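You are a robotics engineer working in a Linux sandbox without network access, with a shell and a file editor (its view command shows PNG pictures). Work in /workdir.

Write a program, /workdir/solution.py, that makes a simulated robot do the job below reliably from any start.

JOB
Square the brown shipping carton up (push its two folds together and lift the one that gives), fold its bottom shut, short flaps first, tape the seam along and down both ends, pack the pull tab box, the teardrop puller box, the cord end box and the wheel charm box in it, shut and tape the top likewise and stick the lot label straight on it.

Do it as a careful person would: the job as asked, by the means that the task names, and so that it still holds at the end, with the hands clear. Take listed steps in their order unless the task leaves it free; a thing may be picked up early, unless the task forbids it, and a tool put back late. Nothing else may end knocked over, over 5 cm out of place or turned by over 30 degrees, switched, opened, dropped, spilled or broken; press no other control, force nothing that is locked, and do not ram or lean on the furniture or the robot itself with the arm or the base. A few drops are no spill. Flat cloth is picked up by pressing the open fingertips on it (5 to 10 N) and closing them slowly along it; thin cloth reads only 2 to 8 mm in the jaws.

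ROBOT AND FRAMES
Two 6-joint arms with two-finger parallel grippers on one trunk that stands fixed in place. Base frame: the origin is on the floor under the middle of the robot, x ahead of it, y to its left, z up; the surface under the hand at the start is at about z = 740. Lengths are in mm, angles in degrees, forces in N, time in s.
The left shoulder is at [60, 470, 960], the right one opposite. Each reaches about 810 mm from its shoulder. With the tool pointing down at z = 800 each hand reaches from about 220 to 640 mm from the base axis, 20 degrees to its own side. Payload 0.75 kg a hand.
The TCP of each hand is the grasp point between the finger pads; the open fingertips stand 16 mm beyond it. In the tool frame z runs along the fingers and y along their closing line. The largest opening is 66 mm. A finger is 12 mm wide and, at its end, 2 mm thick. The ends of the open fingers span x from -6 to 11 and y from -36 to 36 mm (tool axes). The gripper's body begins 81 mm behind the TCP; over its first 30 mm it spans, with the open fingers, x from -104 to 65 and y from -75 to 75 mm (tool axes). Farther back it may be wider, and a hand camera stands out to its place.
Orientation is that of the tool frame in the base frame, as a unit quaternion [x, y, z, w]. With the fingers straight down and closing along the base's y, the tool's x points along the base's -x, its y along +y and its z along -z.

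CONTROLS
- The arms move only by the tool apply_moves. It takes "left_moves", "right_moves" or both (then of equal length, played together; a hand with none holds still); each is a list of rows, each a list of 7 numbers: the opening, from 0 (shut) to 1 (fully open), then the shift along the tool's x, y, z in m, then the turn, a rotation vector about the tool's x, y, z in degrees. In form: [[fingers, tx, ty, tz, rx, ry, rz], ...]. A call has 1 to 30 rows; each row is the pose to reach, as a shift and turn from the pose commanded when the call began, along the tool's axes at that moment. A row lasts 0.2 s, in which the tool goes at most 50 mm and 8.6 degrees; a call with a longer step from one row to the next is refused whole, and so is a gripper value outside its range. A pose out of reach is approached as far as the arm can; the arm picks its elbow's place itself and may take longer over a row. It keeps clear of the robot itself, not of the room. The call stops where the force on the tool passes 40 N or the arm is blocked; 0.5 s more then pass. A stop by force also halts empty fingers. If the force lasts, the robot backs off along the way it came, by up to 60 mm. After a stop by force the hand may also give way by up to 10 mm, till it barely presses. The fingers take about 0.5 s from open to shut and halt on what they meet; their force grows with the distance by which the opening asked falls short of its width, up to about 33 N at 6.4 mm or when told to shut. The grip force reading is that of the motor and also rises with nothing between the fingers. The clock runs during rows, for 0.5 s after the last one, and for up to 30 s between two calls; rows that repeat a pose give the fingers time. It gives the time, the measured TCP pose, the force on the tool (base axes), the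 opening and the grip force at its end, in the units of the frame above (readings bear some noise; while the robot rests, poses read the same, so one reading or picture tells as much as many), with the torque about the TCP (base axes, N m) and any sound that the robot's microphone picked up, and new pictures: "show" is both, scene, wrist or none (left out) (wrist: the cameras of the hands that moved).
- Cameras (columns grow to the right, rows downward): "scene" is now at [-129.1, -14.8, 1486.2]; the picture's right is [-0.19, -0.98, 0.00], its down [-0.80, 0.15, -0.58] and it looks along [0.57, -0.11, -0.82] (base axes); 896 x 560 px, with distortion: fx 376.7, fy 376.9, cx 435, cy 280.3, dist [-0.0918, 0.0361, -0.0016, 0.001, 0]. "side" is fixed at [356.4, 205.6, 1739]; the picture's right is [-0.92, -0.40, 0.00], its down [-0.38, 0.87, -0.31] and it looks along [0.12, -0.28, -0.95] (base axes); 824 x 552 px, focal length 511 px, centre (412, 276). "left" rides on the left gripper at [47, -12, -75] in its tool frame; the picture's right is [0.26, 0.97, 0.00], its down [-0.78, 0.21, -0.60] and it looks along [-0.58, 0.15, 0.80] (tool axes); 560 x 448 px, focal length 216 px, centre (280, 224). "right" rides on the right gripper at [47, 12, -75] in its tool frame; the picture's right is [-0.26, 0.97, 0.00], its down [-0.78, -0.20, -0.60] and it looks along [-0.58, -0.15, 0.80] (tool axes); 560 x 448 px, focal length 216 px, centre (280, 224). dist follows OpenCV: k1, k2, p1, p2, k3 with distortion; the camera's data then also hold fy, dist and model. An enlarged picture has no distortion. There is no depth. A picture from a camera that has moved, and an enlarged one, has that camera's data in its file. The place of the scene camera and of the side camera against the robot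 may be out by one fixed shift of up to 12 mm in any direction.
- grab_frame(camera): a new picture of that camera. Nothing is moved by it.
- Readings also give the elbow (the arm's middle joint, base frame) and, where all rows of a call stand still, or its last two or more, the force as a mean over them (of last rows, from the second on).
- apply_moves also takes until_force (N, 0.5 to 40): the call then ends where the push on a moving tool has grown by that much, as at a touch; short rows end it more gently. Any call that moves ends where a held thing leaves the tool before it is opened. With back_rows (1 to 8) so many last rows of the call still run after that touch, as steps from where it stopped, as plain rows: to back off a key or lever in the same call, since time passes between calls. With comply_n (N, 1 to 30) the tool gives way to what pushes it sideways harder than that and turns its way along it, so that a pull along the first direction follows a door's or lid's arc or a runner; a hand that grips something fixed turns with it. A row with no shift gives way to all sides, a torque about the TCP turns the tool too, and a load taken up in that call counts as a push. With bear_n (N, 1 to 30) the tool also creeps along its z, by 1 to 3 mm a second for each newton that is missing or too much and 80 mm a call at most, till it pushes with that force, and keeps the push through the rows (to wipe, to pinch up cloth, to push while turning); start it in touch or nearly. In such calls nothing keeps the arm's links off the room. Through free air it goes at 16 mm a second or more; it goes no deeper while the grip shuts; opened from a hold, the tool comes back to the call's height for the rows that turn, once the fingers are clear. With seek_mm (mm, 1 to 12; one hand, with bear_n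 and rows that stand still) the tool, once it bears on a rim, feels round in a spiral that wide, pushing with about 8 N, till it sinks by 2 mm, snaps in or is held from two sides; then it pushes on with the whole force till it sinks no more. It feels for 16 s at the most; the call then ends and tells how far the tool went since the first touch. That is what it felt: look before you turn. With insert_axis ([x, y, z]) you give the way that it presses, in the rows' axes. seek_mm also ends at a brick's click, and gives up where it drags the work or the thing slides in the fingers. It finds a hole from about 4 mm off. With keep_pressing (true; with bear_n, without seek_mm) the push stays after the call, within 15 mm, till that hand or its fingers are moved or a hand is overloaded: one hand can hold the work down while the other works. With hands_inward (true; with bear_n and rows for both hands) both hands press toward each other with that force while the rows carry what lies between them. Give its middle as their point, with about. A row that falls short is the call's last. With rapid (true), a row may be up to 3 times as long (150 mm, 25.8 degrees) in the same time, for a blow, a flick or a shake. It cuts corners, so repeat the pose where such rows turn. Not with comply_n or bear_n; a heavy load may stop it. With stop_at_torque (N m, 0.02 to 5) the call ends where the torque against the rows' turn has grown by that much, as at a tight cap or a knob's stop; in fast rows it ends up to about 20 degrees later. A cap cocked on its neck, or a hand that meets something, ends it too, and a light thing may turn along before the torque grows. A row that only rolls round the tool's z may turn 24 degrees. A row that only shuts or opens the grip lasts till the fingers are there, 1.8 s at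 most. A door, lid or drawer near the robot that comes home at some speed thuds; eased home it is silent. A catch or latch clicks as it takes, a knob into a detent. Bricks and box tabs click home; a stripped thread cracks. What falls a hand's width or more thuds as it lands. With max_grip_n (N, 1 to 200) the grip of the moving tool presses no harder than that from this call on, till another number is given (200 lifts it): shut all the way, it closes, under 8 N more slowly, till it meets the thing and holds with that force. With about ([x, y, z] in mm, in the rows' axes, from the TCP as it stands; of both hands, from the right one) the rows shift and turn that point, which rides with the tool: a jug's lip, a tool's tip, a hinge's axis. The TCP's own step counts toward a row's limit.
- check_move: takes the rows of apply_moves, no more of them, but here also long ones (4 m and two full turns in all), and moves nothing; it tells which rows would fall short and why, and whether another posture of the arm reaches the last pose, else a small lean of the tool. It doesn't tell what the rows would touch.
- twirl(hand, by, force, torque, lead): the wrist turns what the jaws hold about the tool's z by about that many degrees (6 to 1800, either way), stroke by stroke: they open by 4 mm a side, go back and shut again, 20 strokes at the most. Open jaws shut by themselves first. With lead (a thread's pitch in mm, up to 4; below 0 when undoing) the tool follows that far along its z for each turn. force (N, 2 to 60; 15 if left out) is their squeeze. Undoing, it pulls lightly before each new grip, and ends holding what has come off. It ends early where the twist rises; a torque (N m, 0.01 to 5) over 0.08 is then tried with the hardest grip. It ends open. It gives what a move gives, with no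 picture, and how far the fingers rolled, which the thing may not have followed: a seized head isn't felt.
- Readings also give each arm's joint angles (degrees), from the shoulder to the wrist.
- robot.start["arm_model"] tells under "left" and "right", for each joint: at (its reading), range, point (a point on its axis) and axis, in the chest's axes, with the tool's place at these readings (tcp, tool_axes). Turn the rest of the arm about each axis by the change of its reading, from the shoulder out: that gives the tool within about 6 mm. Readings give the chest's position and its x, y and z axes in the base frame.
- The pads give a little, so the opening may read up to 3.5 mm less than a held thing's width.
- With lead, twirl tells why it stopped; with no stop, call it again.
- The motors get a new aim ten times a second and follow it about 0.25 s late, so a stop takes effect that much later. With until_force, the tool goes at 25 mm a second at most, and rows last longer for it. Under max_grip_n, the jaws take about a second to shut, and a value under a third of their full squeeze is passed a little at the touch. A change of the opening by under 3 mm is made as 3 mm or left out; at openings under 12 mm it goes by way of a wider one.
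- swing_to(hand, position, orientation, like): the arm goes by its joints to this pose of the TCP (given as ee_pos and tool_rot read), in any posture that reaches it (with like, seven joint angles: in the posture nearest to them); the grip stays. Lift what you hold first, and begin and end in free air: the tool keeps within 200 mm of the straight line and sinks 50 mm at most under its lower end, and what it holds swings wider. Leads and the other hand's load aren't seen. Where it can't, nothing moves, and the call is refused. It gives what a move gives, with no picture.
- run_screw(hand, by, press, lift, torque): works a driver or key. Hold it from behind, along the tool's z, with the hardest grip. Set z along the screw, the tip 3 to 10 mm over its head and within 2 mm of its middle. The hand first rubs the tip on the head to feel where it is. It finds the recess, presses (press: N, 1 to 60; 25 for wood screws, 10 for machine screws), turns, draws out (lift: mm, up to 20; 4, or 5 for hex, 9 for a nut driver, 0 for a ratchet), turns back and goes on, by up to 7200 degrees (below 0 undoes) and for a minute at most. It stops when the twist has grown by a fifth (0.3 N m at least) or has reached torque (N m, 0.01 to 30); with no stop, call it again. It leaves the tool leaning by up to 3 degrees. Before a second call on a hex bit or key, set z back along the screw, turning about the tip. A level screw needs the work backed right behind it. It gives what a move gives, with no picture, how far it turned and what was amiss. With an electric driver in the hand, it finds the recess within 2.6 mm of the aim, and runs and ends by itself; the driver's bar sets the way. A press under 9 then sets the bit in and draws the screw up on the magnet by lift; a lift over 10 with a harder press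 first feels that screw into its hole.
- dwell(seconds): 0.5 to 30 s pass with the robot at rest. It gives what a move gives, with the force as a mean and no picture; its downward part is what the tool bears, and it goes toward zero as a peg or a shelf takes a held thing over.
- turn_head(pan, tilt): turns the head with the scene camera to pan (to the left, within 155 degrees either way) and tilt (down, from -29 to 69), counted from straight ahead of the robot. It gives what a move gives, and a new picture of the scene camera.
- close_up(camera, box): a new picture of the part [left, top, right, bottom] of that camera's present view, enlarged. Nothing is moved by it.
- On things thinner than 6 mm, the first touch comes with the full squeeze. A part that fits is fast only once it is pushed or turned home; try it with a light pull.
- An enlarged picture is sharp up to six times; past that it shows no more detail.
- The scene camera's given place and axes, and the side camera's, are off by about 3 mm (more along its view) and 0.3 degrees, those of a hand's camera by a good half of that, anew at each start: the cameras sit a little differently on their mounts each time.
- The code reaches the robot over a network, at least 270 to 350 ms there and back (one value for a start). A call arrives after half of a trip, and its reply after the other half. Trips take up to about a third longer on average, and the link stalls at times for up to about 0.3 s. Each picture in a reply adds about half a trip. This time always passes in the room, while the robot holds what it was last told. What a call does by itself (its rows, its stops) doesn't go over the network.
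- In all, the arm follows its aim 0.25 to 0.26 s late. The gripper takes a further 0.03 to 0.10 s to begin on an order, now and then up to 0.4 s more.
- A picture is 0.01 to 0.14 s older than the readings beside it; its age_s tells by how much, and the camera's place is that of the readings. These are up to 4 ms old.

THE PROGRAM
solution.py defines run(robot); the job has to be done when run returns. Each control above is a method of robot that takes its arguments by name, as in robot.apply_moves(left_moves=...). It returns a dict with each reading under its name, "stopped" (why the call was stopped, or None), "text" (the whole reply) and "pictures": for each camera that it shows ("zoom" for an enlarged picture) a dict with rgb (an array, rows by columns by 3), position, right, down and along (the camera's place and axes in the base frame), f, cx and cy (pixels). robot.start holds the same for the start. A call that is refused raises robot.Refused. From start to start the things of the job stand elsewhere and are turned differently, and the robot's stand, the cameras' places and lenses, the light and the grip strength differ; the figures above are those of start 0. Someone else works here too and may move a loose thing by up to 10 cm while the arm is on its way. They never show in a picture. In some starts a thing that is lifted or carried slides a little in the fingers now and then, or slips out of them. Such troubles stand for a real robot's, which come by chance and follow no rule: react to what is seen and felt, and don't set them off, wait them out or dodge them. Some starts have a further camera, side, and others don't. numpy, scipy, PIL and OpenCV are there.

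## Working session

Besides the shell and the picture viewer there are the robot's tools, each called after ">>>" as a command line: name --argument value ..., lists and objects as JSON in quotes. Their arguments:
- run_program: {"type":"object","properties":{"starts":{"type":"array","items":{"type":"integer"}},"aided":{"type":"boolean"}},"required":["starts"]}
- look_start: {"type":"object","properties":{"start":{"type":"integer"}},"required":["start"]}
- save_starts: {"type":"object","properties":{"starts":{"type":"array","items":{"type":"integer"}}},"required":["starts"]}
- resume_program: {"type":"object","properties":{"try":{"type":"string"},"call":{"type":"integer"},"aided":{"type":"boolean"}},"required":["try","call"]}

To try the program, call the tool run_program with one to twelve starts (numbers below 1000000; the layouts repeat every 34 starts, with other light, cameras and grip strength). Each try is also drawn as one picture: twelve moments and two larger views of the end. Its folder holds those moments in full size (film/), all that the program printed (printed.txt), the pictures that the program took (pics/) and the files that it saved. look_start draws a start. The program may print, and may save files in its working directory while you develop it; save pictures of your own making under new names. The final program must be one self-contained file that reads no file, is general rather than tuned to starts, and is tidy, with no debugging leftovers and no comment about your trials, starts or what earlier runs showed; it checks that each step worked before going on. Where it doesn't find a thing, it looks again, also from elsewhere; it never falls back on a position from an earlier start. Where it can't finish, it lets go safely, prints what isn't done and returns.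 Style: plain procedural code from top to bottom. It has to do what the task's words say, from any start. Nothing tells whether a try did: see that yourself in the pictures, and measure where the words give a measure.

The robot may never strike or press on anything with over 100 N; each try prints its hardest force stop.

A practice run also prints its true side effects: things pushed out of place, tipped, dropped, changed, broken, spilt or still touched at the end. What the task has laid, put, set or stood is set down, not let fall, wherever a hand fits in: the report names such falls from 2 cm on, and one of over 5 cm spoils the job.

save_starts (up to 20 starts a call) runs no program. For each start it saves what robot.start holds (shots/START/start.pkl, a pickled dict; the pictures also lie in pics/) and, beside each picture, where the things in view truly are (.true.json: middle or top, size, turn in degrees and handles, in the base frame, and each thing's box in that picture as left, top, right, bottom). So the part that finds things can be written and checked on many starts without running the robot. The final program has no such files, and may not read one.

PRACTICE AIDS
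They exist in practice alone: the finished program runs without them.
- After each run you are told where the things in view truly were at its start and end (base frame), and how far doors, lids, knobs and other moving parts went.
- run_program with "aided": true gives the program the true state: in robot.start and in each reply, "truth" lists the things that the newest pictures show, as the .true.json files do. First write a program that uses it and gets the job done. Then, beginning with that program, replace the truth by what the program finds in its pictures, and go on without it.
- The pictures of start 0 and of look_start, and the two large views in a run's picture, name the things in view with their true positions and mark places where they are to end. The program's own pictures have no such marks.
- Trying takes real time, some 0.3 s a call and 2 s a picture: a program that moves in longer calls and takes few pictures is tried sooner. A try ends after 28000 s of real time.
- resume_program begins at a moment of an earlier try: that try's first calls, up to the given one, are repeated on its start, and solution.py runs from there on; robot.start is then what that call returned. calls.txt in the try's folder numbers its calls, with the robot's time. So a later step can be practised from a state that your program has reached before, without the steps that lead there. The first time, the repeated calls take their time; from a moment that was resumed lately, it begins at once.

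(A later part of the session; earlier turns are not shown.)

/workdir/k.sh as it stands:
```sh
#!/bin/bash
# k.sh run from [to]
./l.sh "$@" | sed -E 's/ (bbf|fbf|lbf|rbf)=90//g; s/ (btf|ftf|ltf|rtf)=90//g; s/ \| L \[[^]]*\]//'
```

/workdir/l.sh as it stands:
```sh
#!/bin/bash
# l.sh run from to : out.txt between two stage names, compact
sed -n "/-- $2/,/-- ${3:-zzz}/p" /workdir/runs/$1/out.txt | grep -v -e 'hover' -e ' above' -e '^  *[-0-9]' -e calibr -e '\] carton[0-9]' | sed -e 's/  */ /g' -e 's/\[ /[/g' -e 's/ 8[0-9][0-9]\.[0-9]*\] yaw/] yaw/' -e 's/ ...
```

```bash
cd /workdir; cat dev/core.py | sed -n 1,420p
```

```text
import re
from functools import partial
from itertools import product

import numpy as np
import cv2
from scipy.spatial.transform import Rotation

HANDS = ('left', 'right')
JOINTS = [0, 1, 3, 4, 5, 6]
TABLE = 740.0
FULL_STRETCH = 592

# Joint servos: stiffness (N m / rad), droop under the arm's weight (deg / N m), friction band (deg).
STIFFNESS = np.array([65, 265, 230, 10, 37, 10.0])
DROOP = np.array([0, .11, .11, .35, .15, 0])
FRICTION = np.array([.13, .25, .48, .2, .25, .24])
FRICTION_PER_LOAD = np.array([0, .055, 0, .1, .1, 0])

bot = None
arm = {}
latest = {}


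class Trouble(Exception):
    """A step did not go as planned."""


# ---------------------------------------------------------------- geometry

def vec(*a):
    return np.array(a if len(a) > 1 else a[0], float)


def unit(v):
    return vec(v) / np.linalg.norm(v)


def rot(v):
    return Rotation.from_rotvec(np.radians(vec(v))).as_matrix()


def rotvec(R):
    return np.degrees(Rotation.from_matrix(R).as_rotvec())


def rx(a):
    return rot([a, 0, 0])


def ry(a):
    return rot([0, a, 0])


def rz(a):
    return vec([cosd(a), -sind(a), 0], [sind(a), cosd(a), 0], [0, 0, 1])


def axes(z, y):
    """Tool orientation with the fingers along z and the closing line nearest to y."""
    z = unit(z)
    y = unit(vec(y) - z * (vec(y) @ z))
    return np.column_stack([np.cross(y, z), y, z])


def between(start, goal, f):
    return vec(start) + (vec(goal) - start) * f


def sind(a):
    return np.sin(np.radians(a))


def cosd(a):
    return np.cos(np.radians(a))


DOWN = axes([0, 0, -1], [0, 1, 0])
UP = vec(0, 0, 1)


# ---------------------------------------------------------------- arms

def forward(h, q):
    """Tool place, tool axes, and the joints' points and axes at these true joint angles."""
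    a = arm[h]
    R, t, points, lines = np.eye(3), a['chest'].copy(), [], []
    for c, u, K, angle in zip(a['points'], a['axes'], a['cross'], np.radians(q - a['zero'])):
        points.append(R @ c + t)
        lines.append(R @ u)
        Q = np.eye(3) + np.sin(angle) * K + (1 - np.cos(angle)) * K @ K
        t = t + R @ (c - Q @ c)
        R = R @ Q
    return R @ a['tcp'] + t, R @ a['tool'], vec(points), vec(lines)


def joint_step(state, p, R):
    """Joint change (deg) that takes the arm from this state toward a pose, and how far off it is."""
    p0, R0, points, lines = state
    miss = np.r_[p - p0, np.radians(rotvec(R @ R0.T)) * 200]
    J = np.vstack([np.cross(lines, p0 - points).T, lines.T * 200])
    return np.degrees(J.T @ np.linalg.solve(J @ J.T + 30 * np.eye(6), miss)), np.linalg.norm(miss)


def inverse(h, p, R, q):
    for _ in range(25):
        step, miss = joint_step(forward(h, q), p, R)
        if miss < .1:
            break
        q = np.clip(q + step * min(1, 15 / np.abs(step).max()), *arm[h]['range'] + arm[h]['offset'])
    return q, miss


def posture(h, p, R):
    """Joint angles for a tool pose, with the wrist bent the usual way."""
    wrist = p - 200 * R[:, 2] - arm[h]['shoulder']
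    waist = np.degrees(np.arctan2(wrist[1], wrist[0])) * arm[h]['axes'][0][2]
    found = [inverse(h, p, R, vec(waist, 15, 90, forearm, 60, roll)) for forearm in (0, -100, 100) for roll in (0, -120, 120)]
    return min(found, key=lambda f: max(f[1], .5) + 5 * (f[0][4] < 0))[0]


def weight_torque(p, R, points, lines):
    torque = np.cross(lines, p - 120 * R[:, 2] - points)[:, 2] * .012
    torque[:3] += np.cross(lines, (points[2] + points[4]) / 2 - points)[:3, 2] * .01
    torque[1] += np.cross(lines[1], points[2] - points[1])[2] * .008
    return torque


def command_for(h, p, R, push):
    """The pose to command so that the soft arm gets to (p, R) and pushes there with that force."""
    a = arm[h]
    q, _ = inverse(h, p, R, a['q'])
    a['side'] = np.clip(a['side'] + (q - a['q']) / .08, -1, 1)
    a['trim'] *= np.exp(-np.abs(q - a['q']).max() / 40)
    a['q'] = q
    p0, R0, points, lines = forward(h, q)
    weight = weight_torque(p0, R0, points, lines)
    torque = np.cross(lines, p0 + R0 @ a['contact'] - points) @ push / 1000
    torque += np.cross(lines, p0 + R0 @ a['load_at'] - points)[:, 2] * a['load'] / 1000
    lead = DROOP * weight + a['side'] * (FRICTION + FRICTION_PER_LOAD * np.abs(weight))
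    p1, R1, _, _ = forward(h, q - a['offset'] + lead + a['trim'] + np.degrees(torque / STIFFNESS))
    p, R = p + p1 - p0 - a['shift'], R1 @ R0.T @ R
    stretch = p - 200 * R[:, 2] - a['shoulder']
    return p - stretch * max(0, 1 - FULL_STRETCH / np.linalg.norm(stretch)), R


def take_readings(reply):
    """Notes a reply; the hands' poses are corrected by the joints' offsets and the arm's shift."""
    latest.clear()
    latest.update(reply)
    for h in HANDS:
        a = arm[h]
        a['read'] = vec(reply[h + '_ee_pos']), Rotation.from_quat(reply[h + '_tool_rot']).as_matrix()
        q = vec(reply[h + '_joint angles'])[JOINTS]
        (p0, R0, _, _), (p1, R1, _, _) = forward(h, q), forward(h, q + a['offset'])
        a.update(at=a['read'][0] + p1 - p0 + a['shift'], facing=R1 @ R0.T @ a['read'][1], angles=q + a['offset'],
                 force=vec(reply[h + '_wrist_force']), width=reply[h + '_gripper_width'])
    return reply


def adopt(h):
    """Plan on from where the hand is read to be."""
    a = arm[h]
    a.update(p=a['at'].copy(), R=a['facing'].copy(), q=a['angles'].copy(), push=np.zeros(3),
             side=np.zeros(6), trim=np.zeros(6))


def restart(h):
    """Commands the pose where the hand is, so that the commanded pose is known again."""
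    a = arm[h]
    for _ in range(3):
        adopt(h)
        p, R = a['sent'] = command_for(h, a['p'], a['R'], a['push'])
        try:
            take_readings(bot.swing_to(hand=h, position=p.tolist(), orientation=Rotation.from_matrix(R).as_quat().tolist(),
                                       like=list(map(float, latest[h + '_joint angles']))))
        except bot.Refused:
            break
        if not latest['stopped']:
            return
    a['sent'] = a['read']


def start_arms(robot):
    global bot
    bot = robot
    for h in HANDS:
        m = robot.start['arm_model'][h]
        pick = lambda key: vec([m[key][j] for j in JOINTS])
        lines = vec([unit(u) for u in pick('axis')])
        arm[h] = dict(chest=vec(robot.start['chest position']), points=pick('point'), axes=lines, zero=pick('at'),
                      cross=[np.cross(np.eye(3), u) for u in lines], range=pick('range').T, tcp=vec(m['tcp']),
                      tool=vec(m['tool_axes']).T, contact=vec(2.5, 0, 16), load=0.0, load_at=np.zeros(3),
                      offset=np.zeros(6), shift=np.zeros(3), holds=None, stiff_to=0,
                      g=min(1.0, robot.start[h + '_gripper_width'] / 66))
        arm[h]['shoulder'] = arm[h]['chest'] + arm[h]['points'][1]
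    take_readings(robot.start)


def to(p=None, R=None, g=None, push=None):
    """A way point: place of the hand's contact point, orientation, opening and push. None keeps each as it is."""
    return p, R, g, push


def via(h, p, R, g=None):
    """Way points for a straight line on which the wrist's joints turn evenly."""
    a = arm[h]
    start, turn = aim(h), posture(h, vec(p) - R @ a['contact'], R) - a['q']
    parts, ways = int(max(np.abs(turn).max() / 15, np.linalg.norm(p - start) / 45)) + 1, []
    for f in np.arange(1, parts) / parts:
        q = a['q'] + turn * f
        for _ in range(5):
            place, facing, points, lines = forward(h, q)
            place = place + facing @ a['contact']
            q[:3] += np.degrees(np.linalg.solve(np.cross(lines[:3], place - points[:3]).T, between(start, p, f) - place)).clip(-15, 15)
            q[2] = max(q[2], 45)
        ways.append(to(place, facing, g))
    return ways + [to(p, R, g)]


def aim(h):
    """Where the hand's contact point is meant to be."""
    return arm[h]['p'] + arm[h]['R'] @ arm[h]['contact']


def point(h):
    """Where the hand's contact point is read to be."""
    return arm[h]['at'] + arm[h]['facing'] @ arm[h]['contact']


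def rows_needed(h, start, end):
    """The rows that a step takes. A stretched arm goes slowly, or its joints' friction would read as a collision."""
    was, now = (np.linalg.norm(pose[0] - 200 * pose[1][:, 2] - arm[h]['shoulder']) for pose in (start, end))
    return max(np.linalg.norm(end[0] - start[0]) / 48, np.linalg.norm(rotvec(start[1].T @ end[1])) / 8.4,
               abs(was - now) / np.interp(max(was, now), [490, 525, 550, 563, 580], [50, 20, 7, 3, 2]))


def stairs(h, start, row):
    """The rows for a row. An arm that has proved stiff bends shoulder and elbow in turn, so that their frictions don't add up."""
    a = arm[h]
    if not a['stiff_to']:
        return [row]
    q0, q1 = (inverse(h, *pose[:2], a['angles'])[0] for pose in (start, row))
    if q0[2] > a['stiff_to'] or q1[2] < q0[2] + .05:
        return [row]
    count = int(q1[2] - q0[2]) + 1
    eased = vec(0, 0, (q0[2] - q1[2]) / count - .4, 0, 0, 0), vec(0, .7 * np.sign(q0[1] - q1[1]), 0, 0, 0, 0)
    return [forward(h, between(q0, q1, (k + 1) / count) + ease)[:2] + row[2:] for k in range(count) for ease in eased for _ in range(2)]


def send(rows, again=3, **options):
    """Plays rows of commanded poses, {hand: [(p, R, g)]}. It goes on after a stop that only a flap or a stretched arm causes."""
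    fine = {h: [] for h in rows}
    before = {h: arm[h]['sent'] for h in rows}
    for i in range(len(next(iter(rows.values())))):
        parts = int(max(rows_needed(h, before[h], rows[h][i]) for h in rows)) + 1
        for left in range(parts, 0, -1):
            steps = {}
            for h in rows:
                (p0, R0), (p, R, g) = before[h], rows[h][i]
                before[h] = p0 + (p - p0) / left, R0 @ rot(rotvec(R0.T @ R) / left)
                steps[h] = stairs(h, (p0, R0), before[h] + (g,))
            for h in rows:
                fine[h] += steps[h] + steps[h][-1:] * (max(map(len, steps.values())) - len(steps[h]))
    count = len(next(iter(fine.values())))
    for i in range(0, count, 30):
        moves = {}
        for h in fine:
            p0, R0 = arm[h]['sent']
            moves[h + '_moves'] = [list(map(float, np.r_[g, R0.T @ (p - p0) / 1000, rotvec(R0.T @ R)]))
                                   for p, R, g in fine[h][i:i + 30]]
            arm[h]['sent'] = fine[h][min(i + 30, count) - 1][:2]
        why = take_readings(bot.apply_moves(**moves, **options))['stopped']
        if not why and 'out of reach' not in latest['text']:
            continue
        plans = {h: dict(arm[h]) for h in HANDS}
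        for h in HANDS:
            restart(h)
        stop = re.search(r'row (\d+) \((\w+) hand', why or '')
        require(stop, why or 'a pose was out of reach')
        a = arm[stop.group(2)]
        if 'left the tool' in why and a['holds']:
            lost = a['holds']
            a.update(holds=None, load=0.0)
            raise Trouble(f'the {lost} slipped out of the hand')
        require(again and ('left the tool' in why or re.search('limit at 4[01] N', why) and a['angles'][2] < 92), why)
        if 'limit' in why:
            a['stiff_to'] = max(a['stiff_to'], min(a['angles'][2] + 12, 90))
        done = i + int(stop.group(1)) - 1
        remaining = {h: fine[h][done:] if h in fine else [plans[h]['sent'] + (plans[h]['g'],)] * (count - done) for h in HANDS}
        for h in HANDS:
            arm[h].update({key: plans[h][key] for key in ('p', 'R', 'q', 'push', 'side', 'trim')})
        return send(remaining, again - 1, **options)


def move(left=None, right=None, step=35, turn=7, **options):
    """Takes the hands through their way points, leg by leg together; step and turn are per row."""
    ways = {h: w if isinstance(w, list) else [w] for h, w in zip(HANDS, (left, right)) if w is not None}
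    rows = {h: [] for h in ways}
    for i in range(max(map(len, ways.values()))):
        legs, count = {}, 1
        for h in ways:
            a = arm[h]
            p, R, g, push = ways[h][i] if i < len(ways[h]) else to()
            shift = np.zeros(3) if p is None else vec(p) - aim(h)
            spin = np.zeros(3) if R is None else rotvec(a['R'].T @ R)
            more = np.zeros(3) if push is None else vec(push) - a['push']
            a['g'] = a['g'] if g is None else g
            legs[h] = aim(h), shift, a['R'], spin, a['push'], more
            count = max(count, np.linalg.norm(shift) / step, np.linalg.norm(spin) / turn, np.linalg.norm(more) / 4)
        count = int(np.ceil(count - 1e-6))
        for h, (p, shift, R, spin, push, more) in legs.items():
            a = arm[h]
            for f in np.arange(1, count + 1) / count:
                a['R'] = R @ rot(spin * f)
                a['p'] = p + shift * f - a['R'] @ a['contact']
                a['push'] = push + more * f
                rows[h].append(command_for(h, a['p'], a['R'], a['push']) + (a['g'],))
    return send(rows, **options)


def go(h, ways, **options):
    return move(**{h: ways}, **options)


def settle(*hands, within=1.0, tries=3):
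    """Trims the commands of free hands until the readings agree with the plan."""
    for _ in range(tries):
        off = [h for h in hands if np.linalg.norm(point(h) - aim(h)) > within]
        if not off:
            break
        for h in off:
            a = arm[h]
            points, lines = forward(h, a['angles'])[2:]
            miss, _ = joint_step((a['at'], a['facing'], points, lines), a['p'], a['R'])
            way = np.where(np.abs(miss) > .05, np.sign(miss), a['side'])
            a['trim'] += np.clip(miss * np.where(way * a['side'] > .5, 1, .4), -3, 3)
            a['side'] = way
        move(**{h: [to(), to()] for h in off})


def give(h, direction):
    """Millimetres that the hand's contact point yields per newton along a direction."""
    p, R, points, lines = forward(h, arm[h]['q'])
    lever = np.cross(lines, p + R @ arm[h]['contact'] - points) @ direction
    return np.sum(lever ** 2 / STIFFNESS) / 1000


def feel(ways, reach=40, hold=3, firm=4.5):
    """Steps the hands on, {hand: direction}, until each meets something; it then rests there with a light push."""
    todo, gone, free = list(ways), dict.fromkeys(ways, 0), {}
    while todo and min(gone[h] for h in todo) < reach:
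        steps = {h: np.clip(6 * give(h, ways[h]), 3, 8) for h in todo}
        move(**{h: to(aim(h) + steps[h] * ways[h]) for h in todo}, step=8)
        for h in list(todo):
            gone[h] += steps[h]
            force = -arm[h]['force'] @ ways[h]
            free[h] = min(free.get(h, 7), force) if h in free else np.clip(force, 2, 7)
            short = lag(h) @ ways[h]
            if force > max(free[h], 2) + firm and short > 0:
                todo.remove(h)
                arm[h]['p'] = arm[h]['p'] - short * ways[h]
                arm[h]['q'] = inverse(h, arm[h]['p'], arm[h]['R'], arm[h]['q'])[0]
                arm[h]['push'] = hold * ways[h]
    move(**{h: to() for h in ways})
    return not todo


def require(condition, otherwise):
    if not condition:
        raise Trouble(otherwise)


def lag(h):
    """How far the hand's contact point is held back from its aim."""
    return aim(h) - point(h)


def heard(sound):
    return re.search(rf'heard:.*\b{sound}\b', latest['text']) is not None
```

```bash
cd /workdir; ls runs | tail -14; awk '$1>278 && $1<296' runs/105_start98/log.txt | cut -c1-230 | head -30; grep -nE "site|Trying|TROUBLE|dragged" runs/105_start98/out.txt | cut -c1-200 | head -20
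```

```text
103_start77
104_start83
105_start77
105_start88
105_start89
105_start90
105_start91
105_start92
105_start93
105_start94
105_start95
105_start96
105_start97
105_start98
279 square_carton:2155 hold_lip:2089 feel:365 l [379 -72 745] e[1.3 -5.3 1 ] r[-1 0 -0] F[0 -5 4] w0.0 q[67 53 82 -90 21 40]
280 square_carton:2155 hold_lip:2093 l [379 -72 745] e[1.9 -3.8 0.9] r[-2 1 1] F[3 -10 9] w0.0 q[67 53 82 -90 21 42]
283 square_carton:2167 r [323 -373 765] e[-0.9 -1.3 0.6] r[-0 0 0] F[2 -0 4] w65.9 q[6 11 145 73 27 -37]
284 square_carton:2168 r [323 -373 750] e[-3 0 -0.8] r[-0 1 0] F[-3 -1 4] w65.9 q[6 15 145 81 26 -45]
285 square_carton:2169 feel:354 r [323 -373 747] e[-1.2 0.4 -1 ] r[-0 0 0] F[-1 -0 4] w65.9 q[6 16 145 83 25 -48]
286 square_carton:2169 feel:354 r [323 -373 744] e[-2.6 0.3 -1.3] r[-0 1 0] F[-6 0 5] w65.9 q[6 17 145 84 25 -49]
287 square_carton:2169 feel:354 r [323 -373 741] e[-1.4 0.2 -0.5] r[-0 0 0] F[-8 -2 9] w65.9 q[6 17 144 85 25 -50]
288 square_carton:2169 feel:354 r [323 -373 738] e[-0.7 -0.3 2.4] r[0 1 -2] F[-17 -7 29] w65.7 q[6 17 145 87 26 -50]
289 square_carton:2169 feel:365 r [323 -373 740] e[-1.1 -0.6 -0 ] r[0 1 -1] F[-15 -4 19] w65.1 q[6 17 145 87 26 -50]
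293 square_carton:2171 r [322 -373 740] e[-0.1 -0 0.1] r[0 -0 -0] F[6 0 -5] w65.7 q[6 17 144 85 25 -47]
10:[65] site [ 465.  -145.   -24.8] [ 436.  -145.8  -17.8] 240 493
33:[254] dragged true ([470.0, -143.0, 742.0], -25.0, 0) wall 2.0 goal [ 465.  -145.   -24.8] L [-3.7 -0.5 -0.4] R [ 1.1  0.9 -0.1]
37:Trying again, as stopped in row 6 (right hand): the force on the tool passed its limit at 40 N (the readings are from after the stop); the commanded pose is now the measured one.
42:Trying again, as stopped in row 6 (right hand): the force on the tool passed its limit at 44 N (the readings are from after the stop); the commanded pose is now the measured one.
47:TROUBLE Trouble('stopped in row 6 (right hand): the force on the tool passed its limit at 45 N (the readings are from after the stop); the commanded pose is now the measured one') ['run:2256', 'att
```

```bash
cd /workdir; sed -n 2165,2172p solution.py; grep -E "square_carton:21(69|7[0-3])" runs/105_start98/log.txt | cut -c1-150 | tail -18; for r in runs/105_start* runs/102_start* runs/100_start*; do echo -n "$(basename $r) "; grep -E "square_carton:[0-9]+ feel:[0-9]+ r" $r/log.txt | tail -1 | cut -d' ' -f4- | tr '\n' ' '; grep -A1 -E "square_carton:[0-9]+ feel:[0-9]+ r" $r/log.txt | tail -1 | sed -E 's/.*(e\[[^]]*\]).*(F\[[^]]*\]).*/\1 \2/'; done
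```

```text
        go('right', to(hook(pose, angle)[0] + beside), step=15)
    else:
        go('right', [to(at(pose, [HOOK_X, -272, 765]))], step=20)
        go('right', [to(at(pose, [HOOK_X, -272, 750]))], step=5)
        feel({'right': -UP}, hold=2)
        low, angle = (point('right')[2] - TABLE) * UP, 45
        go('right', to(hook(pose, 2, -1)[0] + low, push=1.5 * across), step=3)
        sweep(5, 40, 1)
285 square_carton:2169 feel:354 r [323 -373 747] e[-1.2 0.4 -1 ] r[-0 0 0] F[-1 -0 4] w65.9 q[6 16 145 83 25 -48]
286 square_carton:2169 feel:354 r [323 -373 744] e[-2.6 0.3 -1.3] r[-0 1 0] F[-6 0 5] w65.9 q[6 17 145 84 25 -49]
287 square_carton:2169 feel:354 r [323 -373 741] e[-1.4 0.2 -0.5] r[-0 0 0] F[-8 -2 9] w65.9 q[6 17 144 85 25 -50]
288 square_carton:2169 feel:354 r [323 -373 738] e[-0.7 -0.3 2.4] r[0 1 -2] F[-17 -7 29] w65.7 q[6 17 145 87 26 -50]
289 square_carton:2169 feel:365 r [323 -373 740] e[-1.1 -0.6 -0 ] r[0 1 -1] F[-15 -4 19] w65.1 q[6 17 145 87 26 -50]
293 square_carton:2171 r [322 -373 740] e[-0.1 -0 0.1] r[0 -0 -0] F[6 0 -5] w65.7 q[6 17 144 85 25 -47]
337 square_carton:2169 feel:354 r [321 -369 747] e[-1.4 -0.4 -0.2] r[-0 0 0] F[-0 -0 4] w65.9 q[7 15 146 87 24 -49]
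338 square_carton:2169 feel:354 r [321 -369 744] e[-3 -0.4 -0.6] r[-0 0 0] F[-6 -1 5] w65.9 q[7 16 146 88 24 -49]
339 square_carton:2169 feel:354 r [321 -369 741] e[-0.6 -0.4 -0.4] r[-0 0 -1] F[-3 0 3] w65.9 q[7 17 145 90 24 -51]
340 square_carton:2169 feel:354 r [321 -369 738] e[-0.2 -0.5 2.1] r[0 0 -1] F[-16 -6 25] w65.5 q[7 17 145 91 24 -52]
341 square_carton:2169 feel:365 r [321 -369 740] e[-0.2 -0.4 -0 ] r[0 0 -1] F[-13 -4 19] w65.5 q[7 17 145 91 24 -52]
346 square_carton:2171 r [321 -369 740] e[0.1 0.2 0.5] r[-0 -0 -0] F[8 -1 -6] w65.9 q[8 17 145 90 23 -47]
394 square_carton:2169 feel:354 r [320 -366 747] e[-2 -0.2 -0.3] r[-0 0 0] F[-3 -1 4] w65.9 q[9 15 146 91 23 -48]
395 square_carton:2169 feel:354 r [320 -366 744] e[0 -0.1 0.6] r[-0 -0 0] F[-2 -1 4] w65.9 q[9 16 146 93 23 -51]
396 square_carton:2169 feel:354 r [320 -366 741] e[-1.2 1.3 0.1] r[0 0 0] F[-6 -1 5] w65.9 q[9 17 146 95 23 -53]
398 square_carton:2169 feel:354 r [320 -366 738] e[-0.9 1.6 2.6] r[1 0 -1] F[-15 -6 23] w65.9 q[9 17 146 96 24 -53]
398 square_carton:2169 feel:365 r [320 -366 740] e[-1.3 1.4 -0.1] r[0 1 -1] F[-8 -3 9] w65.3 q[9 17 146 95 24 -53]
403 square_carton:2171 r [319 -364 740] e[-0.2 0.1 0 ] r[-0 -0 -0] F[7 -0 -7] w65.9 q[9 17 146 94 22 -48]
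105_start77 r [459 -348 741] e[-2.3 -0.5 -0 ] r[0 1 -1] F[-4 -2 13] w64.8 q[6 34 107 43 47 -28] e[1.7 -2.3 -0 ] F[1 -3 -8]
105_start88 r [359 -442 741] e[0.3 -0.4 -0.2] r[0 0 -0] F[-6 0 10] w65.1 q[-9 21 135 61 34 -45] e[3.3 -3.7 -0.1] F[-2 -6 -6]
105_start89 r [296 -448 740] e[1.4 -0.3 -0 ] r[0 -0 -0] F[-4 1 8] w65.0 q[-12 14 150 80 29 -59] e[2.6 -4.2 -0.2] F[-5 -6 -4]
105_start90 r [391 -412 740] e[-1.4 -0.6 -0 ] r[0 1 -1] F[-12 -1 15] w64.6 q[-4 25 128 57 37 -39] e[2.3 -1.4 0.3] F[1 -4 -9]
105_start91 r [291 -421 740] e[0.1 -1.2 -0 ] r[-0 0 -1] F[-9 -3 20] w65.2 q[-7 14 154 89 28 -64] e[1.8 -5.1 0 ] F[-3 -7 -8]
105_start92 r [369 -374 740] e[-2.1 0.6 -0 ] r[0 1 -1] F[-9 -3 15] w65.1 q[4 22 134 68 30 -38] e[0.1 -1.9 -1.3] F[-9 -5 5]
105_start93 r [374 -444 740] e[-1.5 -0.2 0 ] r[0 1 -1] F[-8 -3 16] w65.2 q[-9 23 131 55 38 -43] e[3.5 -2.6 0.6] F[2 -5 -7]
105_start94 r [421 -425 741] e[-0.5 0.1 0 ] r[-0 0 -0] F[-2 -0 10] w65.5 q[-5 28 119 45 45 -38] e[0.4 -2.1 0 ] F[6 -4 -8]
105_start95 r [397 -394 740] e[-1.5 -1.3 -0 ] r[0 1 -1] F[-8 -4 16] w65.0 q[-1 25 126 54 38 -37] e[0.6 -2.4 0.5] F[0 -4 -8]
105_start96 r [364 -422 746] e[-0.7 -1.1 0 ] r[-0 0 -1] F[-4 -2 15] w65.5 q[-6 21 137 65 32 -46] e[1.4 -2.2 0.3] F[-3 -5 -7]
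105_start97 r [472 -334 743] e[-1.7 0.1 0.1] r[0 1 -1] F[-12 -2 14] w64.9 q[8 35 104 45 44 -22] e[2.4 -2.7 0 ] F[-10 -5 4]
105_start98 r [320 -366 740] e[-1.3 1.4 -0.1] r[0 1 -1] F[-8 -3 9] w65.3 q[9 17 146 95 24 -53] e[-0.2 0.1 0 ] F[7 -0 -7]
102_start76 r [335 -436 742] e[-2.4 -0.4 -0.1] r[0 1 -2] F[-8 -2 18] w65.2 q[-9 18 143 72 30 -49] e[1.2 -3.6 0.4] F[-4 -6 -6]
102_start77 r [450 -344 741] e[-2.1 -0.6 0 ] r[0 1 -0] F[-13 -2 11] w65.1 q[7 33 110 45 44 -28] e[2.7 -2.8 0.4] F[-0 -4 -4]
102_start78 r [412 -426 739] e[-1.2 0.7 -0.1] r[0 0 -0] F[-9 -1 11] w65.3 q[-5 26 123 50 41 -37] e[1.6 -1.4 0.2] F[-1 -4 -7]
102_start79 r [352 -428 738] e[0.3 -0.3 0 ] r[-0 0 -0] F[-7 -1 12] w65.2 q[-7 20 136 61 34 -46] e[2.3 -2.5 0 ] F[-1 -5 -7]
102_start80 r [336 -359 743] e[-2.7 -0.4 -0.2] r[-0 1 -1] F[-8 -5 19] w66.0 q[9 17 145 90 24 -50] e[0.2 -1.9 -0.9] F[-8 -6 7]
102_start81 r [439 -383 742] e[-1.3 0.3 -0.1] r[0 0 -1] F[-5 -1 13] w64.7 q[2 31 114 45 45 -34] e[0.1 -2.7 0.5] F[-2 -4 -8]
102_start82 r [417 -410 739] e[0.2 -0.6 -0.1] r[0 1 -1] F[-4 -3 12] w65.2 q[-2 27 120 50 41 -33] e[2.2 -1.9 0.7] F[-0 -5 -8]
102_start83 r [475 -393 740] e[-1.4 -1 0 ] r[0 1 -1] F[-9 -2 11] w65.2 q[-1 35 105 41 49 -29] e[1.8 -1.7 0.1] F[0 -5 -9]
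102_start84 r [439 -428 741] e[-2.2 0.8 -0.1] r[-0 0 -0] F[-11 0 12] w65.2 q[-5 31 113 44 46 -35] e[-0.3 -2.3 -0.4] F[0 -3 -7]
102_start85 r [421 -381 740] e[-2.1 -0.2 -0.1] r[0 1 -1] F[-6 -3 13] w64.8 q[1 29 118 49 42 -33] e[1.6 -1.7 0.9] F[1 -4 -8]
102_start86 r [272 -446 742] e[-2.6 -0.4 -0 ] r[0 1 -1] F[-13 2 18] w64.8 q[-13 12 157 90 28 -68] e[1.3 -4.4 0.3] F[-7 -7 -1]
102_start87 r [300 -452 740] e[-0.8 -1.4 0 ] r[-0 0 -1] F[-12 -0 19] w65.0 q[-14 14 150 76 30 -59] e[0.3 -3.8 0.1] F[-4 -7 -7]
100_start64 r [345 -382 740] e[-0.9 -0.6 -0 ] r[0 1 -1] F[-11 -2 14] w65.0 q[3 19 140 74 29 -45] e[0 -1.9 -0.4] F[-8 -5 6]
100_start65 r [335 -444 741] e[-2.6 0.5 -0.1] r[0 1 -1] F[-6 -1 12] w65.5 q[-10 18 142 66 33 -50] e[0.8 -4.5 -0.1] F[-2 -5 -6]
100_start66 r [295 -458 741] e[-2.9 0.8 -0.2] r[0 1 -1] F[-13 -1 26] w64.8 q[-17 14 153 80 30 -64] e[0.8 -2.2 0.3] F[-4 -6 -6]
100_start67 r [414 -426 741] e[-0.3 -0.6 -0.1] r[-0 0 -0] F[-2 -1 10] w65.7 q[-6 27 122 49 41 -37] e[3.4 -2.6 1.1] F[3 -4 -8]
100_start68 r [336 -396 740] e[-1.2 -0.3 -0 ] r[0 1 -2] F[-12 -3 19] w65.3 q[0 18 143 81 27 -48] e[-1.2 -1.9 -0.5] F[-9 -5 5]
100_start69 r [330 -367 739] e[-0.3 -0.5 -0 ] r[-0 0 -0] F[-8 -4 16] w65.8 q[8 17 144 85 25 -47] e[-1.1 -1.6 -0.6] F[-9 -4 5]
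100_start70 r [291 -388 740] e[-0.9 -0.2 -0 ] r[0 0 -0] F[-10 -4 18] w65.5 q[3 14 154 100 26 -66] e[1.4 -3.2 0.8] F[-7 -7 -1]
100_start71 r [442 -383 738] e[-1.6 -0.1 0.1] r[0 1 -1] F[-14 -2 14] w64.6 q[1 31 113 44 46 -33] e[2.9 -1.2 1.6] F[4 -5 -7]
100_start72 r [337 -358 740] e[0.4 0 -0.1] r[-0 0 0] F[-5 -0 3] w65.2 q[8 19 141 79 26 -46] e[1 -3.5 -0.5] F[-7 -6 5]
100_start73 r [376 -412 740] e[-1.6 0.1 -0 ] r[0 1 -1] F[-5 -1 12] w65.2 q[-4 22 133 58 36 -42] e[2.6 -1.9 0.8] F[-3 -4 -5]
100_start74 r [308 -476 741] e[0.5 -0.5 -0.1] r[-0 0 -0] F[-6 -2 16] w65.0 q[-20 17 145 64 34 -57] e[4.2 -4.2 1 ] F[-1 -6 -7]
100_start75 r [370 -423 741] e[-2 0.9 -0.1] r[0 1 -1] F[-6 -3 13] w65.0 q[-5 21 132 58 36 -40] e[2.4 -2.8 0.4] F[0 -6 -8]
```

```bash
cd /workdir; CUT=170 ./k.sh 105_start96 shortb | head -90
```

```text
[493] -- shortb
creased t=510 d [2.5 -2.1] yaw 0.6 rbf=15 R [-0.3 -0.6 1.4] 
pushed t=524 d [-0.2 1.1] yaw -1.9 rbf=104 R [-2.4 -3.2 -7. ] 
[536] straddle [-1.9 -0.7 -4.1]
 >> stopped in row 3 (right hand): the held thing left the tool
straddled t=542 d [-2.9 3.5] yaw -3.3 rbf=158 R [0.2 0.4 1.6] 
left pushed t=549 d [9. 1.9] yaw -4.1 lbf=86 rbf=118 R [5.4 0.3 1.4] 
shorts t=552 d [8.9 1.6] yaw -4.4 lbf=89 rbf=93 R [-0.6 0.9 -0.4] 
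near 48 t=566 d [-5.4 15.9] yaw -3.6 btf=2 fbf=45 lbf=89 rbf=92 R [-8.3 3.1 3.1] 
near 76 t=574 d [4.6 11.1] yaw -1.8 fbf=74 lbf=89 rbf=92 R [-0.4 1.6 4. ] 
near off t=576 d [4.6 12.2] yaw -1.6 fbf=70 lbf=89 rbf=93 R [-0.1 -0.2 -0.1] 
near t=579 d [7.4 10.3] yaw -1.7 tilt 2 rbf=92 R [-0.2 0.1 -0.1] 
far t=596 d [-0.4 7.5] yaw -4.1 tilt 1 bbf=72 rbf=92 R [-3.4 3.1 3.7] 
lifted t=599 d [-1. 7.7] yaw -4.3 bbf=72 fbf=52 lbf=88 rbf=92 R [-4.2 3. 2.5] 
both t=602 d [-0.7 7.5] yaw -4.1 bbf=72 fbf=63 lbf=89 rbf=92 R [-4. 2.8 2.2] 
out t=606 d [-2. 7.7] yaw -4.3 tilt 1 bbf=70 fbf=63 lbf=89 rbf=92 R [-2.2 0.5 0.9] 
shut t=609 d [1.4 5.3] yaw -4.1 tilt 3 rbf=92 R [-2.1 0.9 2.1] 
[609] gapes 101.8 100.0
[613] -- gunb
clasped t=639 d [1.7 8. 863. ] yaw 4.1 tilt 1 lbf=89 rbf=92 R [1.7 1.1 3.4] 
shifted t=641 d [3.6 8.5] yaw 4.0 tilt 1 lbf=89 rbf=92 R [4.1 1.4 3.9] 
down t=643 d [2. 11.3] yaw 3.8 btf=2 lbf=89 rbf=92 R [2.6 3.7 6.3] 
shut t=670 d [2.1 0.8] yaw -1.5 tilt 1 rbf=92 R [0.8 -0.8 -1.7] 
[670] gapes 101.3 100.0
[692] gun true roller [-186.5 -31.5 -18.7] rot [0.4 -6.3 0.6] seen [-179.1 -32.2 -26.9]
[698] gun19 [-4.7 -0.9 -3.5 -0.6 -6.7 0.1] share 0.68
[698] gun true roller [-186.7 -32.7 -17.4] rot [1.5 -5.8 0.5] seen [-185. -33.5 -19.6]
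[707] gun21 [-9.4 -1.1 -6. -0.8 -4.3 -0.2] share 0.58
[707] gun true roller [-191.9 -34.9 -10.6] rot [0.1 -2.8 0.7] seen [-190.3 -32.6 -14.5]
[707] skew -5 -166.1 4.7
gun t=716 d [1.3 0.5] yaw -1.4 tilt 1 rbf=92 R [-0.5 1.9 2.8] roller [-140.4 -0.6 856.1] a 93
[720] wall-46 F 4.8 w 21.8 pry 0.0
[722] wall-46 F 4.6 w 22.2 pry -2.0
[723] wall-46 F 4.5 w 23.0 pry -4.3
[725] wall-46 F 4.9 w 23.4 pry -7.0
[726] wall-46 F 5.0 w 24.2 pry -9.0
[728] wall-46 F 5.1 w 24.6 pry -11.0
[729] wall-46 F 5.3 w 25.0 pry -13.0
near-46 t=729 d [-0.1 1.] yaw -1.3 rbf=92 R [1.5 2.3 3.3] roller [-127. 4.7 859.5] a 90
 >> heard: rip
[732] wall-30 F 4.7 w 25.4 pry -13.0
near-30 t=732 d [-0.1 1.] yaw -1.3 rbf=92 R [5.3 -2.1 -2.4] roller [-124.9 0.4 869.3] a 91
 >> heard: rip
[736] wall-14 F 4.7 w 25.4 pry -13.0
near-14 t=736 d [-0.1 1.] yaw -1.3 rbf=92 R [5.8 -3.6 -3.9] roller [-126. -0.1 884.2] a 91
 >> heard: rip
[738] wall-2 F 4.7 w 25.4 pry -13.0
near-2 t=738 d [-0. 0.9] yaw -1.3 rbf=92 R [5.6 -1.4 -3.2] roller [-126. -1. 896.7] a 91
[744] gun22 [-13.9 -1. -6.3 -0.6 -3.3 -1.1] share 0.65
[744] gun true roller [-198.3 -31.6 -5.9] rot [-1.5 -1.7 -0.2] seen [-195.5 -29.7 -11.7]
over t=748 d [1. 0.9] yaw -1.3 tilt 1 rbf=92 R [-0.7 1.9 -0.8] roller [-101.7 -0.6 928.5] a 90
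 >> heard: rip
edge t=752 d [-0.2 0.7] yaw -1.2 rbf=92 R [1.6 2. 4.1] roller [-90.3 -0.2 920.8] a 91
 >> heard: rip, rip
half t=761 d [-0.8 0.6] yaw -1.4 rbf=92 R [4.5 1.6 2.9] roller [7.2 0.2 920.5] a 92
 >> heard: rip
s60 t=765 d [-0.8 0.6] yaw -1.3 rbf=92 R [-5.7 0. 1.3] roller [51.4 -1.3 919.9] a 61
 >> heard: rip
s92 t=768 d [0.9 0.4] yaw -1.4 tilt 1 rbf=92 R [-2.3 -4.9 -1.9] roller [81.2 -5.7 919.7] a 44
 >> heard: rip
s112 t=770 d [2. -0.] yaw -1.4 tilt 1 rbf=92 R [-2.6 -4.5 -3.6] roller [99. -4.7 919.5] a 41
s124 t=773 d [2.8 0.] yaw -1.4 tilt 2 rbf=92 R [-0.6 -5.2 -4.7] roller [111.2 -6.2 918.5] a 41
s136 t=776 d [0.5 0.5] yaw -1.3 tilt 1 rbf=92 R [13.2 -10.7 -24.6] roller [149.3 -12. 892. ] a 49
beyond t=782 d [0.5 0.6] yaw -1.3 tilt 1 rbf=92 R [-0.4 0.8 0.5] roller [134.4 -1.2 894.7] a 36
 >> heard: rip
[786] wall-11 F 3.9 w 22.6 pry 0.0
[788] wall-11 F 0.7 w 23.0 pry 5.0
[790] wall-11 F 1.0 w 23.0 pry 10.0
[792] wall-11 F 0.8 w 23.0 pry 15.0
[794] wall-11 F 0.9 w 23.0 pry 20.0
[796] wall-11 F 0.9 w 23.0 pry 25.0
Trying again, as an end wall was not felt.
 >> heard: snap
[807] gun23 [-13.3 -1. -7.4 -0.8 -3.6 0. ] share 0.80
[807] gun true roller [-200.7 -36.3 -9.1] rot [0.2 -3.4 1.4] seen [-194.3 -33.3 -13.4]
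clasped t=858 d [2.1 12.3] yaw 5.2 tilt 1 rbf=92 R [1. 1.6 2.5] 
shifted t=860 d [2.9 11.5 871. ] yaw 5.3 tilt 1 rbf=92 R [1.8 0.7 2.4] 
down t=863 d [2.8 14.] yaw 5.1 btf=2 rbf=92 R [2.6 2.5 5.7] 
shut t=889 d [-0.5 -1.4] yaw -1.3 rbf=92 R [-0.5 -1.6 -0.1] 
[889] gapes 101.0 100.0
[912] gun true roller [-184.9 -30.6 -23.5] rot [0.4 -8.3 0.2] seen [-179.1 -32.2 -26.9]
[919] gun29 [-0.1 -1.1 -4.5 -0.9 -7.1 -0.2] share 0.80
[919] gun true roller [-183.9 -33.3 -21.5] rot [1.4 -7.5 0.7] seen [-180.4 -32.8 -21.8]
[927] gun31 [-0.6 -1. -4.3 -0.7 -7.2 -0.4] share 0.74
[927] gun true roller [-184.3 -31.8 -21.1] rot [1.4 -6.6 -0.2] seen [-181. -32.1 -22.1]
[927] skew -5 -170.3 4.7
 >> right hand out of reach, approached as far as the arm can: row 5 (row 5: joint 4 at its end (1 is at the shoulder); short by 17.0 mm and 6.0 degrees)
Trying again, as a pose was out of reach.
 >> stopped in row 15 (right hand): the held thing left the tool
Setting down was held up, as the tape gun slipped out of the hand.
```

```bash
cd /workdir; grep -E "site|^\[[0-9]+\] carton[0-9]* " runs/105_start96/out.txt | cut -c1-150 | awk -F'[][]' '$2>480 || /site/' | head -40; grep -E "^\[?(63[0-9]|64[0-9]) " runs/105_start96/log.txt | cut -c1-260; cat dev/dbg.py | sed -n 1,80p | grep -n "def check" -A28
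```

```text
[69] site [ 475.  -175.   -13.5] [ 467.7 -110.9   27.3] 288 442
[489] carton07 [386.  -46.1   0.1  -1.2] share 0.90
[497] carton08 [386.1 -48.2   0.2  -3.2] share 0.80
[517] carton09 [ 376.7 -104.7   20.9   -3.3] share 0.60
[531] carton10 [ 369.2 -106.    25.1   -5.5] share 0.59
[557] carton11 [357.5 -99.2  26.8  -5.9] share 0.51
[585] carton12 [357.5 -91.5  30.4  -5.4] share 0.50
[609] carton13 [362.4 -90.4  28.8  -4. ] share 0.56
[613] carton14 [362.4 -90.9  29.4  -3.9] share 0.58
[626] carton15 [365.2 -88.4  30.4  -1.9] share 0.78
[648] carton16 [384.1 -90.7  26.   -3.4] share 0.83
[656] carton17 [384.1 -90.8  26.   -3.4] share 0.88
[670] carton18 [383.  -89.3  25.8  -3.9] share 0.78
[698] carton20 [383.  -89.   25.9  -3.9] share 0.78
[828] carton24 [ 390.8 -128.3   34.2   -3.7] share 0.77
[843] carton25 [ 390.7 -128.3   34.    -3.7] share 0.82
[868] carton26 [383.  -91.   28.6  -3.8] share 0.82
[876] carton27 [383.  -91.1  28.5  -3.9] share 0.87
[889] carton28 [381.3 -93.2  28.3  -3.9] share 0.77
[919] carton30 [381.2 -93.4  28.4  -3.8] share 0.75
[946] carton32 [381.6 -94.   28.4  -3.8] share 0.75
[961] carton33 [379.2 -95.2  29.1  -3.7] share 0.86
635 tape_up:1435 shift_carton:1535 take_carton:1501 l [304 64 970] e[0.6 0.3 -1.3] r[0 0 0] F[-5 7 1] w65.9 q[48 6 137 148 45 34] | r [427 -240 970] e[-0.4 1.1 1.5] r[0 -0 0] F[-11 -1 2] w65.5 q[5 32 94 69 99 65]
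636 tape_up:1435 shift_carton:1535 take_carton:1502 l [317 30 838] e[0.1 -0.3 1.5] r[-0 -0 0] F[-3 6 7] w65.9 q[51 35 129 158 64 21] | r [413 -207 838] e[-0.5 0.9 1.3] r[-0 -0 -0] F[-10 -2 6] w65.5 q[9 48 95 71 90 50]
639 tape_up:1435 shift_carton:1535 take_carton:1504 l [322 18 838] e[11 4.7 0.7] r[-0 0 2] F[-6 17 8] w65.9 q[51 36 126 160 62 22] | r [408 -195 838] e[0.3 2 3.4] r[1 -0 -0] F[5 -12 -6] w65.9 q[11 48 96 73 89 49]
641 tape_up:1435 shift_carton:1536 l [337 13 846] e[10.8 6.9 -0.4] r[-0 0 2] F[-9 19 6] w65.9 q[48 35 123 155 59 25] | r [419 -201 846] e[-0.2 4.3 3.9] r[1 -0 0] F[-8 -13 6] w65.9 q[10 48 94 73 90 51]
643 tape_up:1435 shift_carton:1538 leave_carton:1510 l [337 13 832] e[14.8 7 6.3] r[-1 -0 2] F[-10 24 11] w65.9 q[48 37 123 156 61 24] | r [419 -201 832] e[2.5 3.7 6.3] r[1 -0 -0] F[-8 -14 12] w65.9 q[10 50 93 73 90 50]
646 tape_up:1435 shift_carton:1538 leave_carton:1512 l [332 26 840] e[-0.8 -0.8 1.1] r[-0 -0 -0] F[6 -6 -10] w65.9 q[49 36 126 153 62 24] | r [424 -214 840] e[0.1 -1 1 ] r[-0 -0 0] F[-2 1 -7] w65.5 q[8 49 93 70 91 51]
648 tape_up:1435 shift_carton:1538 leave_carton:1513 l [319 59 980] e[0.9 1.7 -0.6] r[-0 0 -0] F[6 -8 -5] w65.9 q[46 6 133 141 44 40] | r [437 -247 980] e[-0.3 0.4 0.4] r[-0 -0 0] F[-0 -0 -6] w65.5 q[4 32 92 69 100 67]
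```

```bash
cd /workdir; for r in runs/105_start* runs/102_start* runs/100_start* runs/99_start*; do echo -n "$(basename $r): "; grep -E "^down t" $r/out.txt | sed -E 's/down t=([0-9]+) d \[([^]]*)\] yaw ([-0-9.]+).*/t\1 [\2] \3;/' | tr '\n' ' '; echo; done | cut -c1-200
```

```text
105_start77: 
105_start88: 
105_start89: 
105_start90: 
105_start91: 
105_start92: 
105_start93: 
105_start94: 
105_start95: 
105_start96: 
105_start97: 
105_start98: 
102_start76: 
102_start77: 
102_start78: 
102_start79: 
102_start80: 
102_start81: 
102_start82: 
102_start83: 
102_start84: 
102_start85: 
102_start86: 
102_start87: 
100_start64: 
100_start65: 
100_start66: 
100_start67: 
100_start68: 
100_start69: 
100_start70: 
100_start71: 
100_start72: 
100_start73: 
100_start74: 
100_start75: 
99_start*: grep: runs/99_start*/out.txt: No such file or directory
```

```bash
cd /workdir; for r in runs/105_start* runs/102_start* runs/100_start* runs/99_start*; do grep -A8 -E "^beyond" $r/out.txt | grep -E "^beyond|wall-11|far-11|Trying" | sed -E 's/.*roller \[([^]]*)\] a ([0-9]+).*/{\1}/; s/.*wall-11 +F ([-0-9.]+) w ([0-9.]+).*/\1/' | tr '\n' ' ' | sed "s/^/$(basename $r) /"; echo; done | cut -c1-250 | head -50
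```

```text
105_start77 {135.7  -0.7 900. } 4.5 4.5 4.7 4.9 5.0 5.4 {135.4  -1.3 828.7} 4.1 4.2 4.5 4.9 5.1 5.6 
105_start88 {137.9   2.9 899.9} 4.5 4.3 4.8 4.8 5.2 5.5 {137.8   0.5 825.1} 4.6 4.8 4.6 4.9 5.2 {127.    0.2 811.8} 
105_start89 {132.7   5.4 902.8} 4.2 4.5 4.9 5.0 5.4 {125.2   4.5 885.4} {136.6   2.6 830.9} 4.3 4.5 4.7 5.0 5.3 {126.    5.4 812. } 
105_start90 {136.2  -1.7 902.8} 4.3 4.6 4.9 4.9 5.0 5.2 {134.5   1.9 830. } 4.1 4.1 4.7 4.9 5.2 {125.6   1.  811.1} 
105_start91 {135.9   3.5 901.8} 3.1 3.6 4.1 4.8 5.2 {127.5   6.7 879.8} {136.9   3.2 825.6} 2.8 3.5 3.9 4.7 5.0 5.3 {126.1   4.8 805.1} 
105_start92 {131.7  -0.9 902.1} 4.2 4.3 4.6 4.9 5.3 {125.3   0.5 886.2} 
105_start93 {137.    7.5 899.9} 3.5 3.8 0.3 0.1 0.2 0.0 {138.3   3.7 902.5} 3.5 3.9 4.4 4.7 5.1 5.5 {136.8   7.5 824.9} 3.3 3.9 4.4 5.0 5.2 {127.9   8.3 806.9} 
105_start94 {138.    6.2 898.7} 3.0 3.3 3.9 4.8 5.1 5.4 {126.   11.3 881.2} {139.5   3.2 825.6} 2.8 3.2 3.8 4.6 4.9 5.3 {126.8   7.1 807.1} 
105_start95 {135.2   0.2 898. } 4.5 4.6 4.7 4.9 5.1 5.5 {135.7   0.5 823.8} 4.8 4.9 4.8 4.7 5.0 5.3 
105_start96 {134.4  -1.2 894.7} 3.9 0.7 1.0 0.8 0.9 0.9 Trying again, as an end wall was not felt. 
105_start97 {138.3  -2.6 896. } 3.6 4.1 4.5 4.9 5.3 {126.4   1.2 884.8} {139.1  -0.5 824.9} 3.4 4.1 4.4 4.8 4.9 5.2 {126.5  -0.4 808.1} 

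102_start76 {144.1   2.  887.5} 2.3 2.8 3.2 4.0 4.9 {127.2   8.3 878.3} {142.8   3.9 806.4} 2.8 3.0 3.6 4.3 {125.6   3.7 793.6} 
102_start77 {135.   -1.3 899.6} 4.1 4.4 4.5 4.9 5.0 5.4 {137.4  -2.3 901.9} 4.1 4.4 4.5 4.8 5.0 5.3 {136.9  -4.  899.7} 4.2 4.6 4.6 4.7 4.9 5.2 
102_start78 {138.    1.7 906.8} 4.8 4.9 5.2 5.0 5.2 -0.5 {136.3   0.8 903.9} 4.2 4.4 4.6 4.8 5.0 
102_start79 {133.6   5.6 898.9} 3.8 4.2 4.6 4.8 5.2 5.5 {137.3   2.2 826.1} 3.8 4.0 4.4 4.9 5.2 {126.    4.8 806.3} 
102_start80 {134.7  -0.3 893.7} 3.5 3.9 4.4 4.9 5.1 5.5 {127.2   1.7 880.7} {139.9  -3.3 819.9} 3.7 4.1 4.6 4.8 5.1 5.3 
102_start81 {133.1   2.5 902.9} 4.2 4.4 4.8 4.9 5.3 {127.3   5.1 882.2} {133.3  -0.3 828.7} 4.1 4.5 4.7 5.0 5.1 5.4 {124.6   5.  810.8} 
102_start82 {131.5   9.  906.7} 3.9 4.3 4.7 5.1 5.2 5.7 {127.   10.2 888.6} {130.2   9.3 823.6} 4.2 4.2 4.4 4.9 5.1 5.4 {126.7  12.6 796.2} 
102_start83 {135.4  -1.3 896.9} 3.1 3.5 4.0 4.5 5.0 5.0 {137.8   0.7 825.9} Trying again, as stopped in row 2 (right hand): the force on the tool passed its limit at 40 N (the readings are from after the stop); the commanded pose is now the measured 
102_start84 {139.9  -1.5 894.6} 4.3 4.3 4.7 4.9 5.1 5.3 {126.5  -4.7 879.1} {138.4  -2.7 824.5} 4.5 4.7 4.4 4.6 5.0 5.2 {127.4  -0.8 804.7} 
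102_start85 {134.9   1.6 897.9} 4.2 4.4 4.6 5.0 5.4 {125.    3.8 882. } {137.1  -0.1 826.6} 4.5 4.4 4.6 4.8 4.9 5.2 
102_start86 {135.4   2.1 894. } 2.8 3.4 4.1 4.8 5.1 {126.3  10.  880.9} {135.9   0.2 825.8} 3.1 3.6 4.1 4.7 5.2 5.5 {125.5   5.9 807.2} 
102_start87 {136.6   7.5 899. } 2.8 3.3 3.9 4.7 5.0 {125.7  10.3 878.1} {136.9   4.8 826.9} 2.9 3.5 3.9 4.6 5.1 {125.4   9.8 806.2} 
100_start64 {155.5  16.8 878.9} 3.0 3.7 4.2 5.0 5.4 {127.2  21.3 884.1} {157.5  15.4 881.8} 2.6 3.6 4.1 4.7 5.1 5.4 {126.4  19.8 883.4} {157.2  16.9 880.9} 2.6 3.6 4.1 4.9 5.3 {126.7  20.4 885.3} 
100_start65 {137.5   4.8 896.9} 3.9 4.4 4.5 4.7 5.0 5.3 {125.1   4.4 880. } {137.7   0.6 822.7} 4.1 4.4 4.7 4.8 5.0 5.3 {128.2  -1.9 808. } 

100_start67 {139.7   2.3 897.8} 3.6 4.1 4.5 4.8 5.0 5.3 {126.3  -0.6 884.6} {137.3   5.6 824.7} 4.0 4.2 4.7 4.8 5.2 5.3 
100_start68 {136.8   2.3 893.7} 4.0 4.1 4.7 4.9 5.2 {125.9  -1.9 880.2} {136.6   0.8 823.8} 4.4 4.4 4.7 4.8 5.0 5.3 {125.7  -1.4 806.8} 
100_start69 {136.6   5.1 898.6} 2.9 3.2 3.9 4.7 5.2 {127.4   9.9 879. } 
100_start70 {136.9   3.3 898.8} 2.8 3.1 4.0 4.7 5.1 5.2 {127.1   6.8 881.1} {134.   -0.1 822.9} 2.9 3.4 4.0 4.7 5.0 {125.8   4.5 803. } 
100_start71 {136.7   4.6 896.8} 4.3 4.6 4.6 4.9 5.0 5.4 {127.1   2.8 879.7} {136.8  -0.3 824.9} 4.2 4.4 4.4 4.9 5.3 {125.2   2.1 805. } 
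100_start72 {139.    7.7 893.9} 2.8 3.2 3.8 4.6 4.9 {126.1  11.9 877.2} {135.9   4.5 821.5} 2.8 3.3 3.9 4.5 5.0 {125.8   9.3 803.7} 
100_start73 {135.3   8.8 900. } 2.8 3.1 3.8 4.7 {127.   11.7 878.6} {137.    4.1 827. } 2.4 3.1 3.5 4.4 {125.8  10.7 805.7} 
100_start74 {143.6   6.9 885.1} 4.9 5.1 5.2 5.2 {125.5   9.8 880.2} {136.5  -0.8 825.8} 4.2 4.6 4.8 5.0 5.2 {126.    0.7 812.8} 
100_start75 {151.1  19.1 882.4} 3.5 4.6 5.0 5.3 {127.6  22.7 886.1} {144.9  15.9 889.3} 4.0 4.5 4.8 5.1 5.3 {126.6  15.4 882. } {133.7   4.8 827.6} 4.6 4.8 4.5 4.6 4.8 5.2 
grep: runs/99_start*/out.txt: No such file or directory
```

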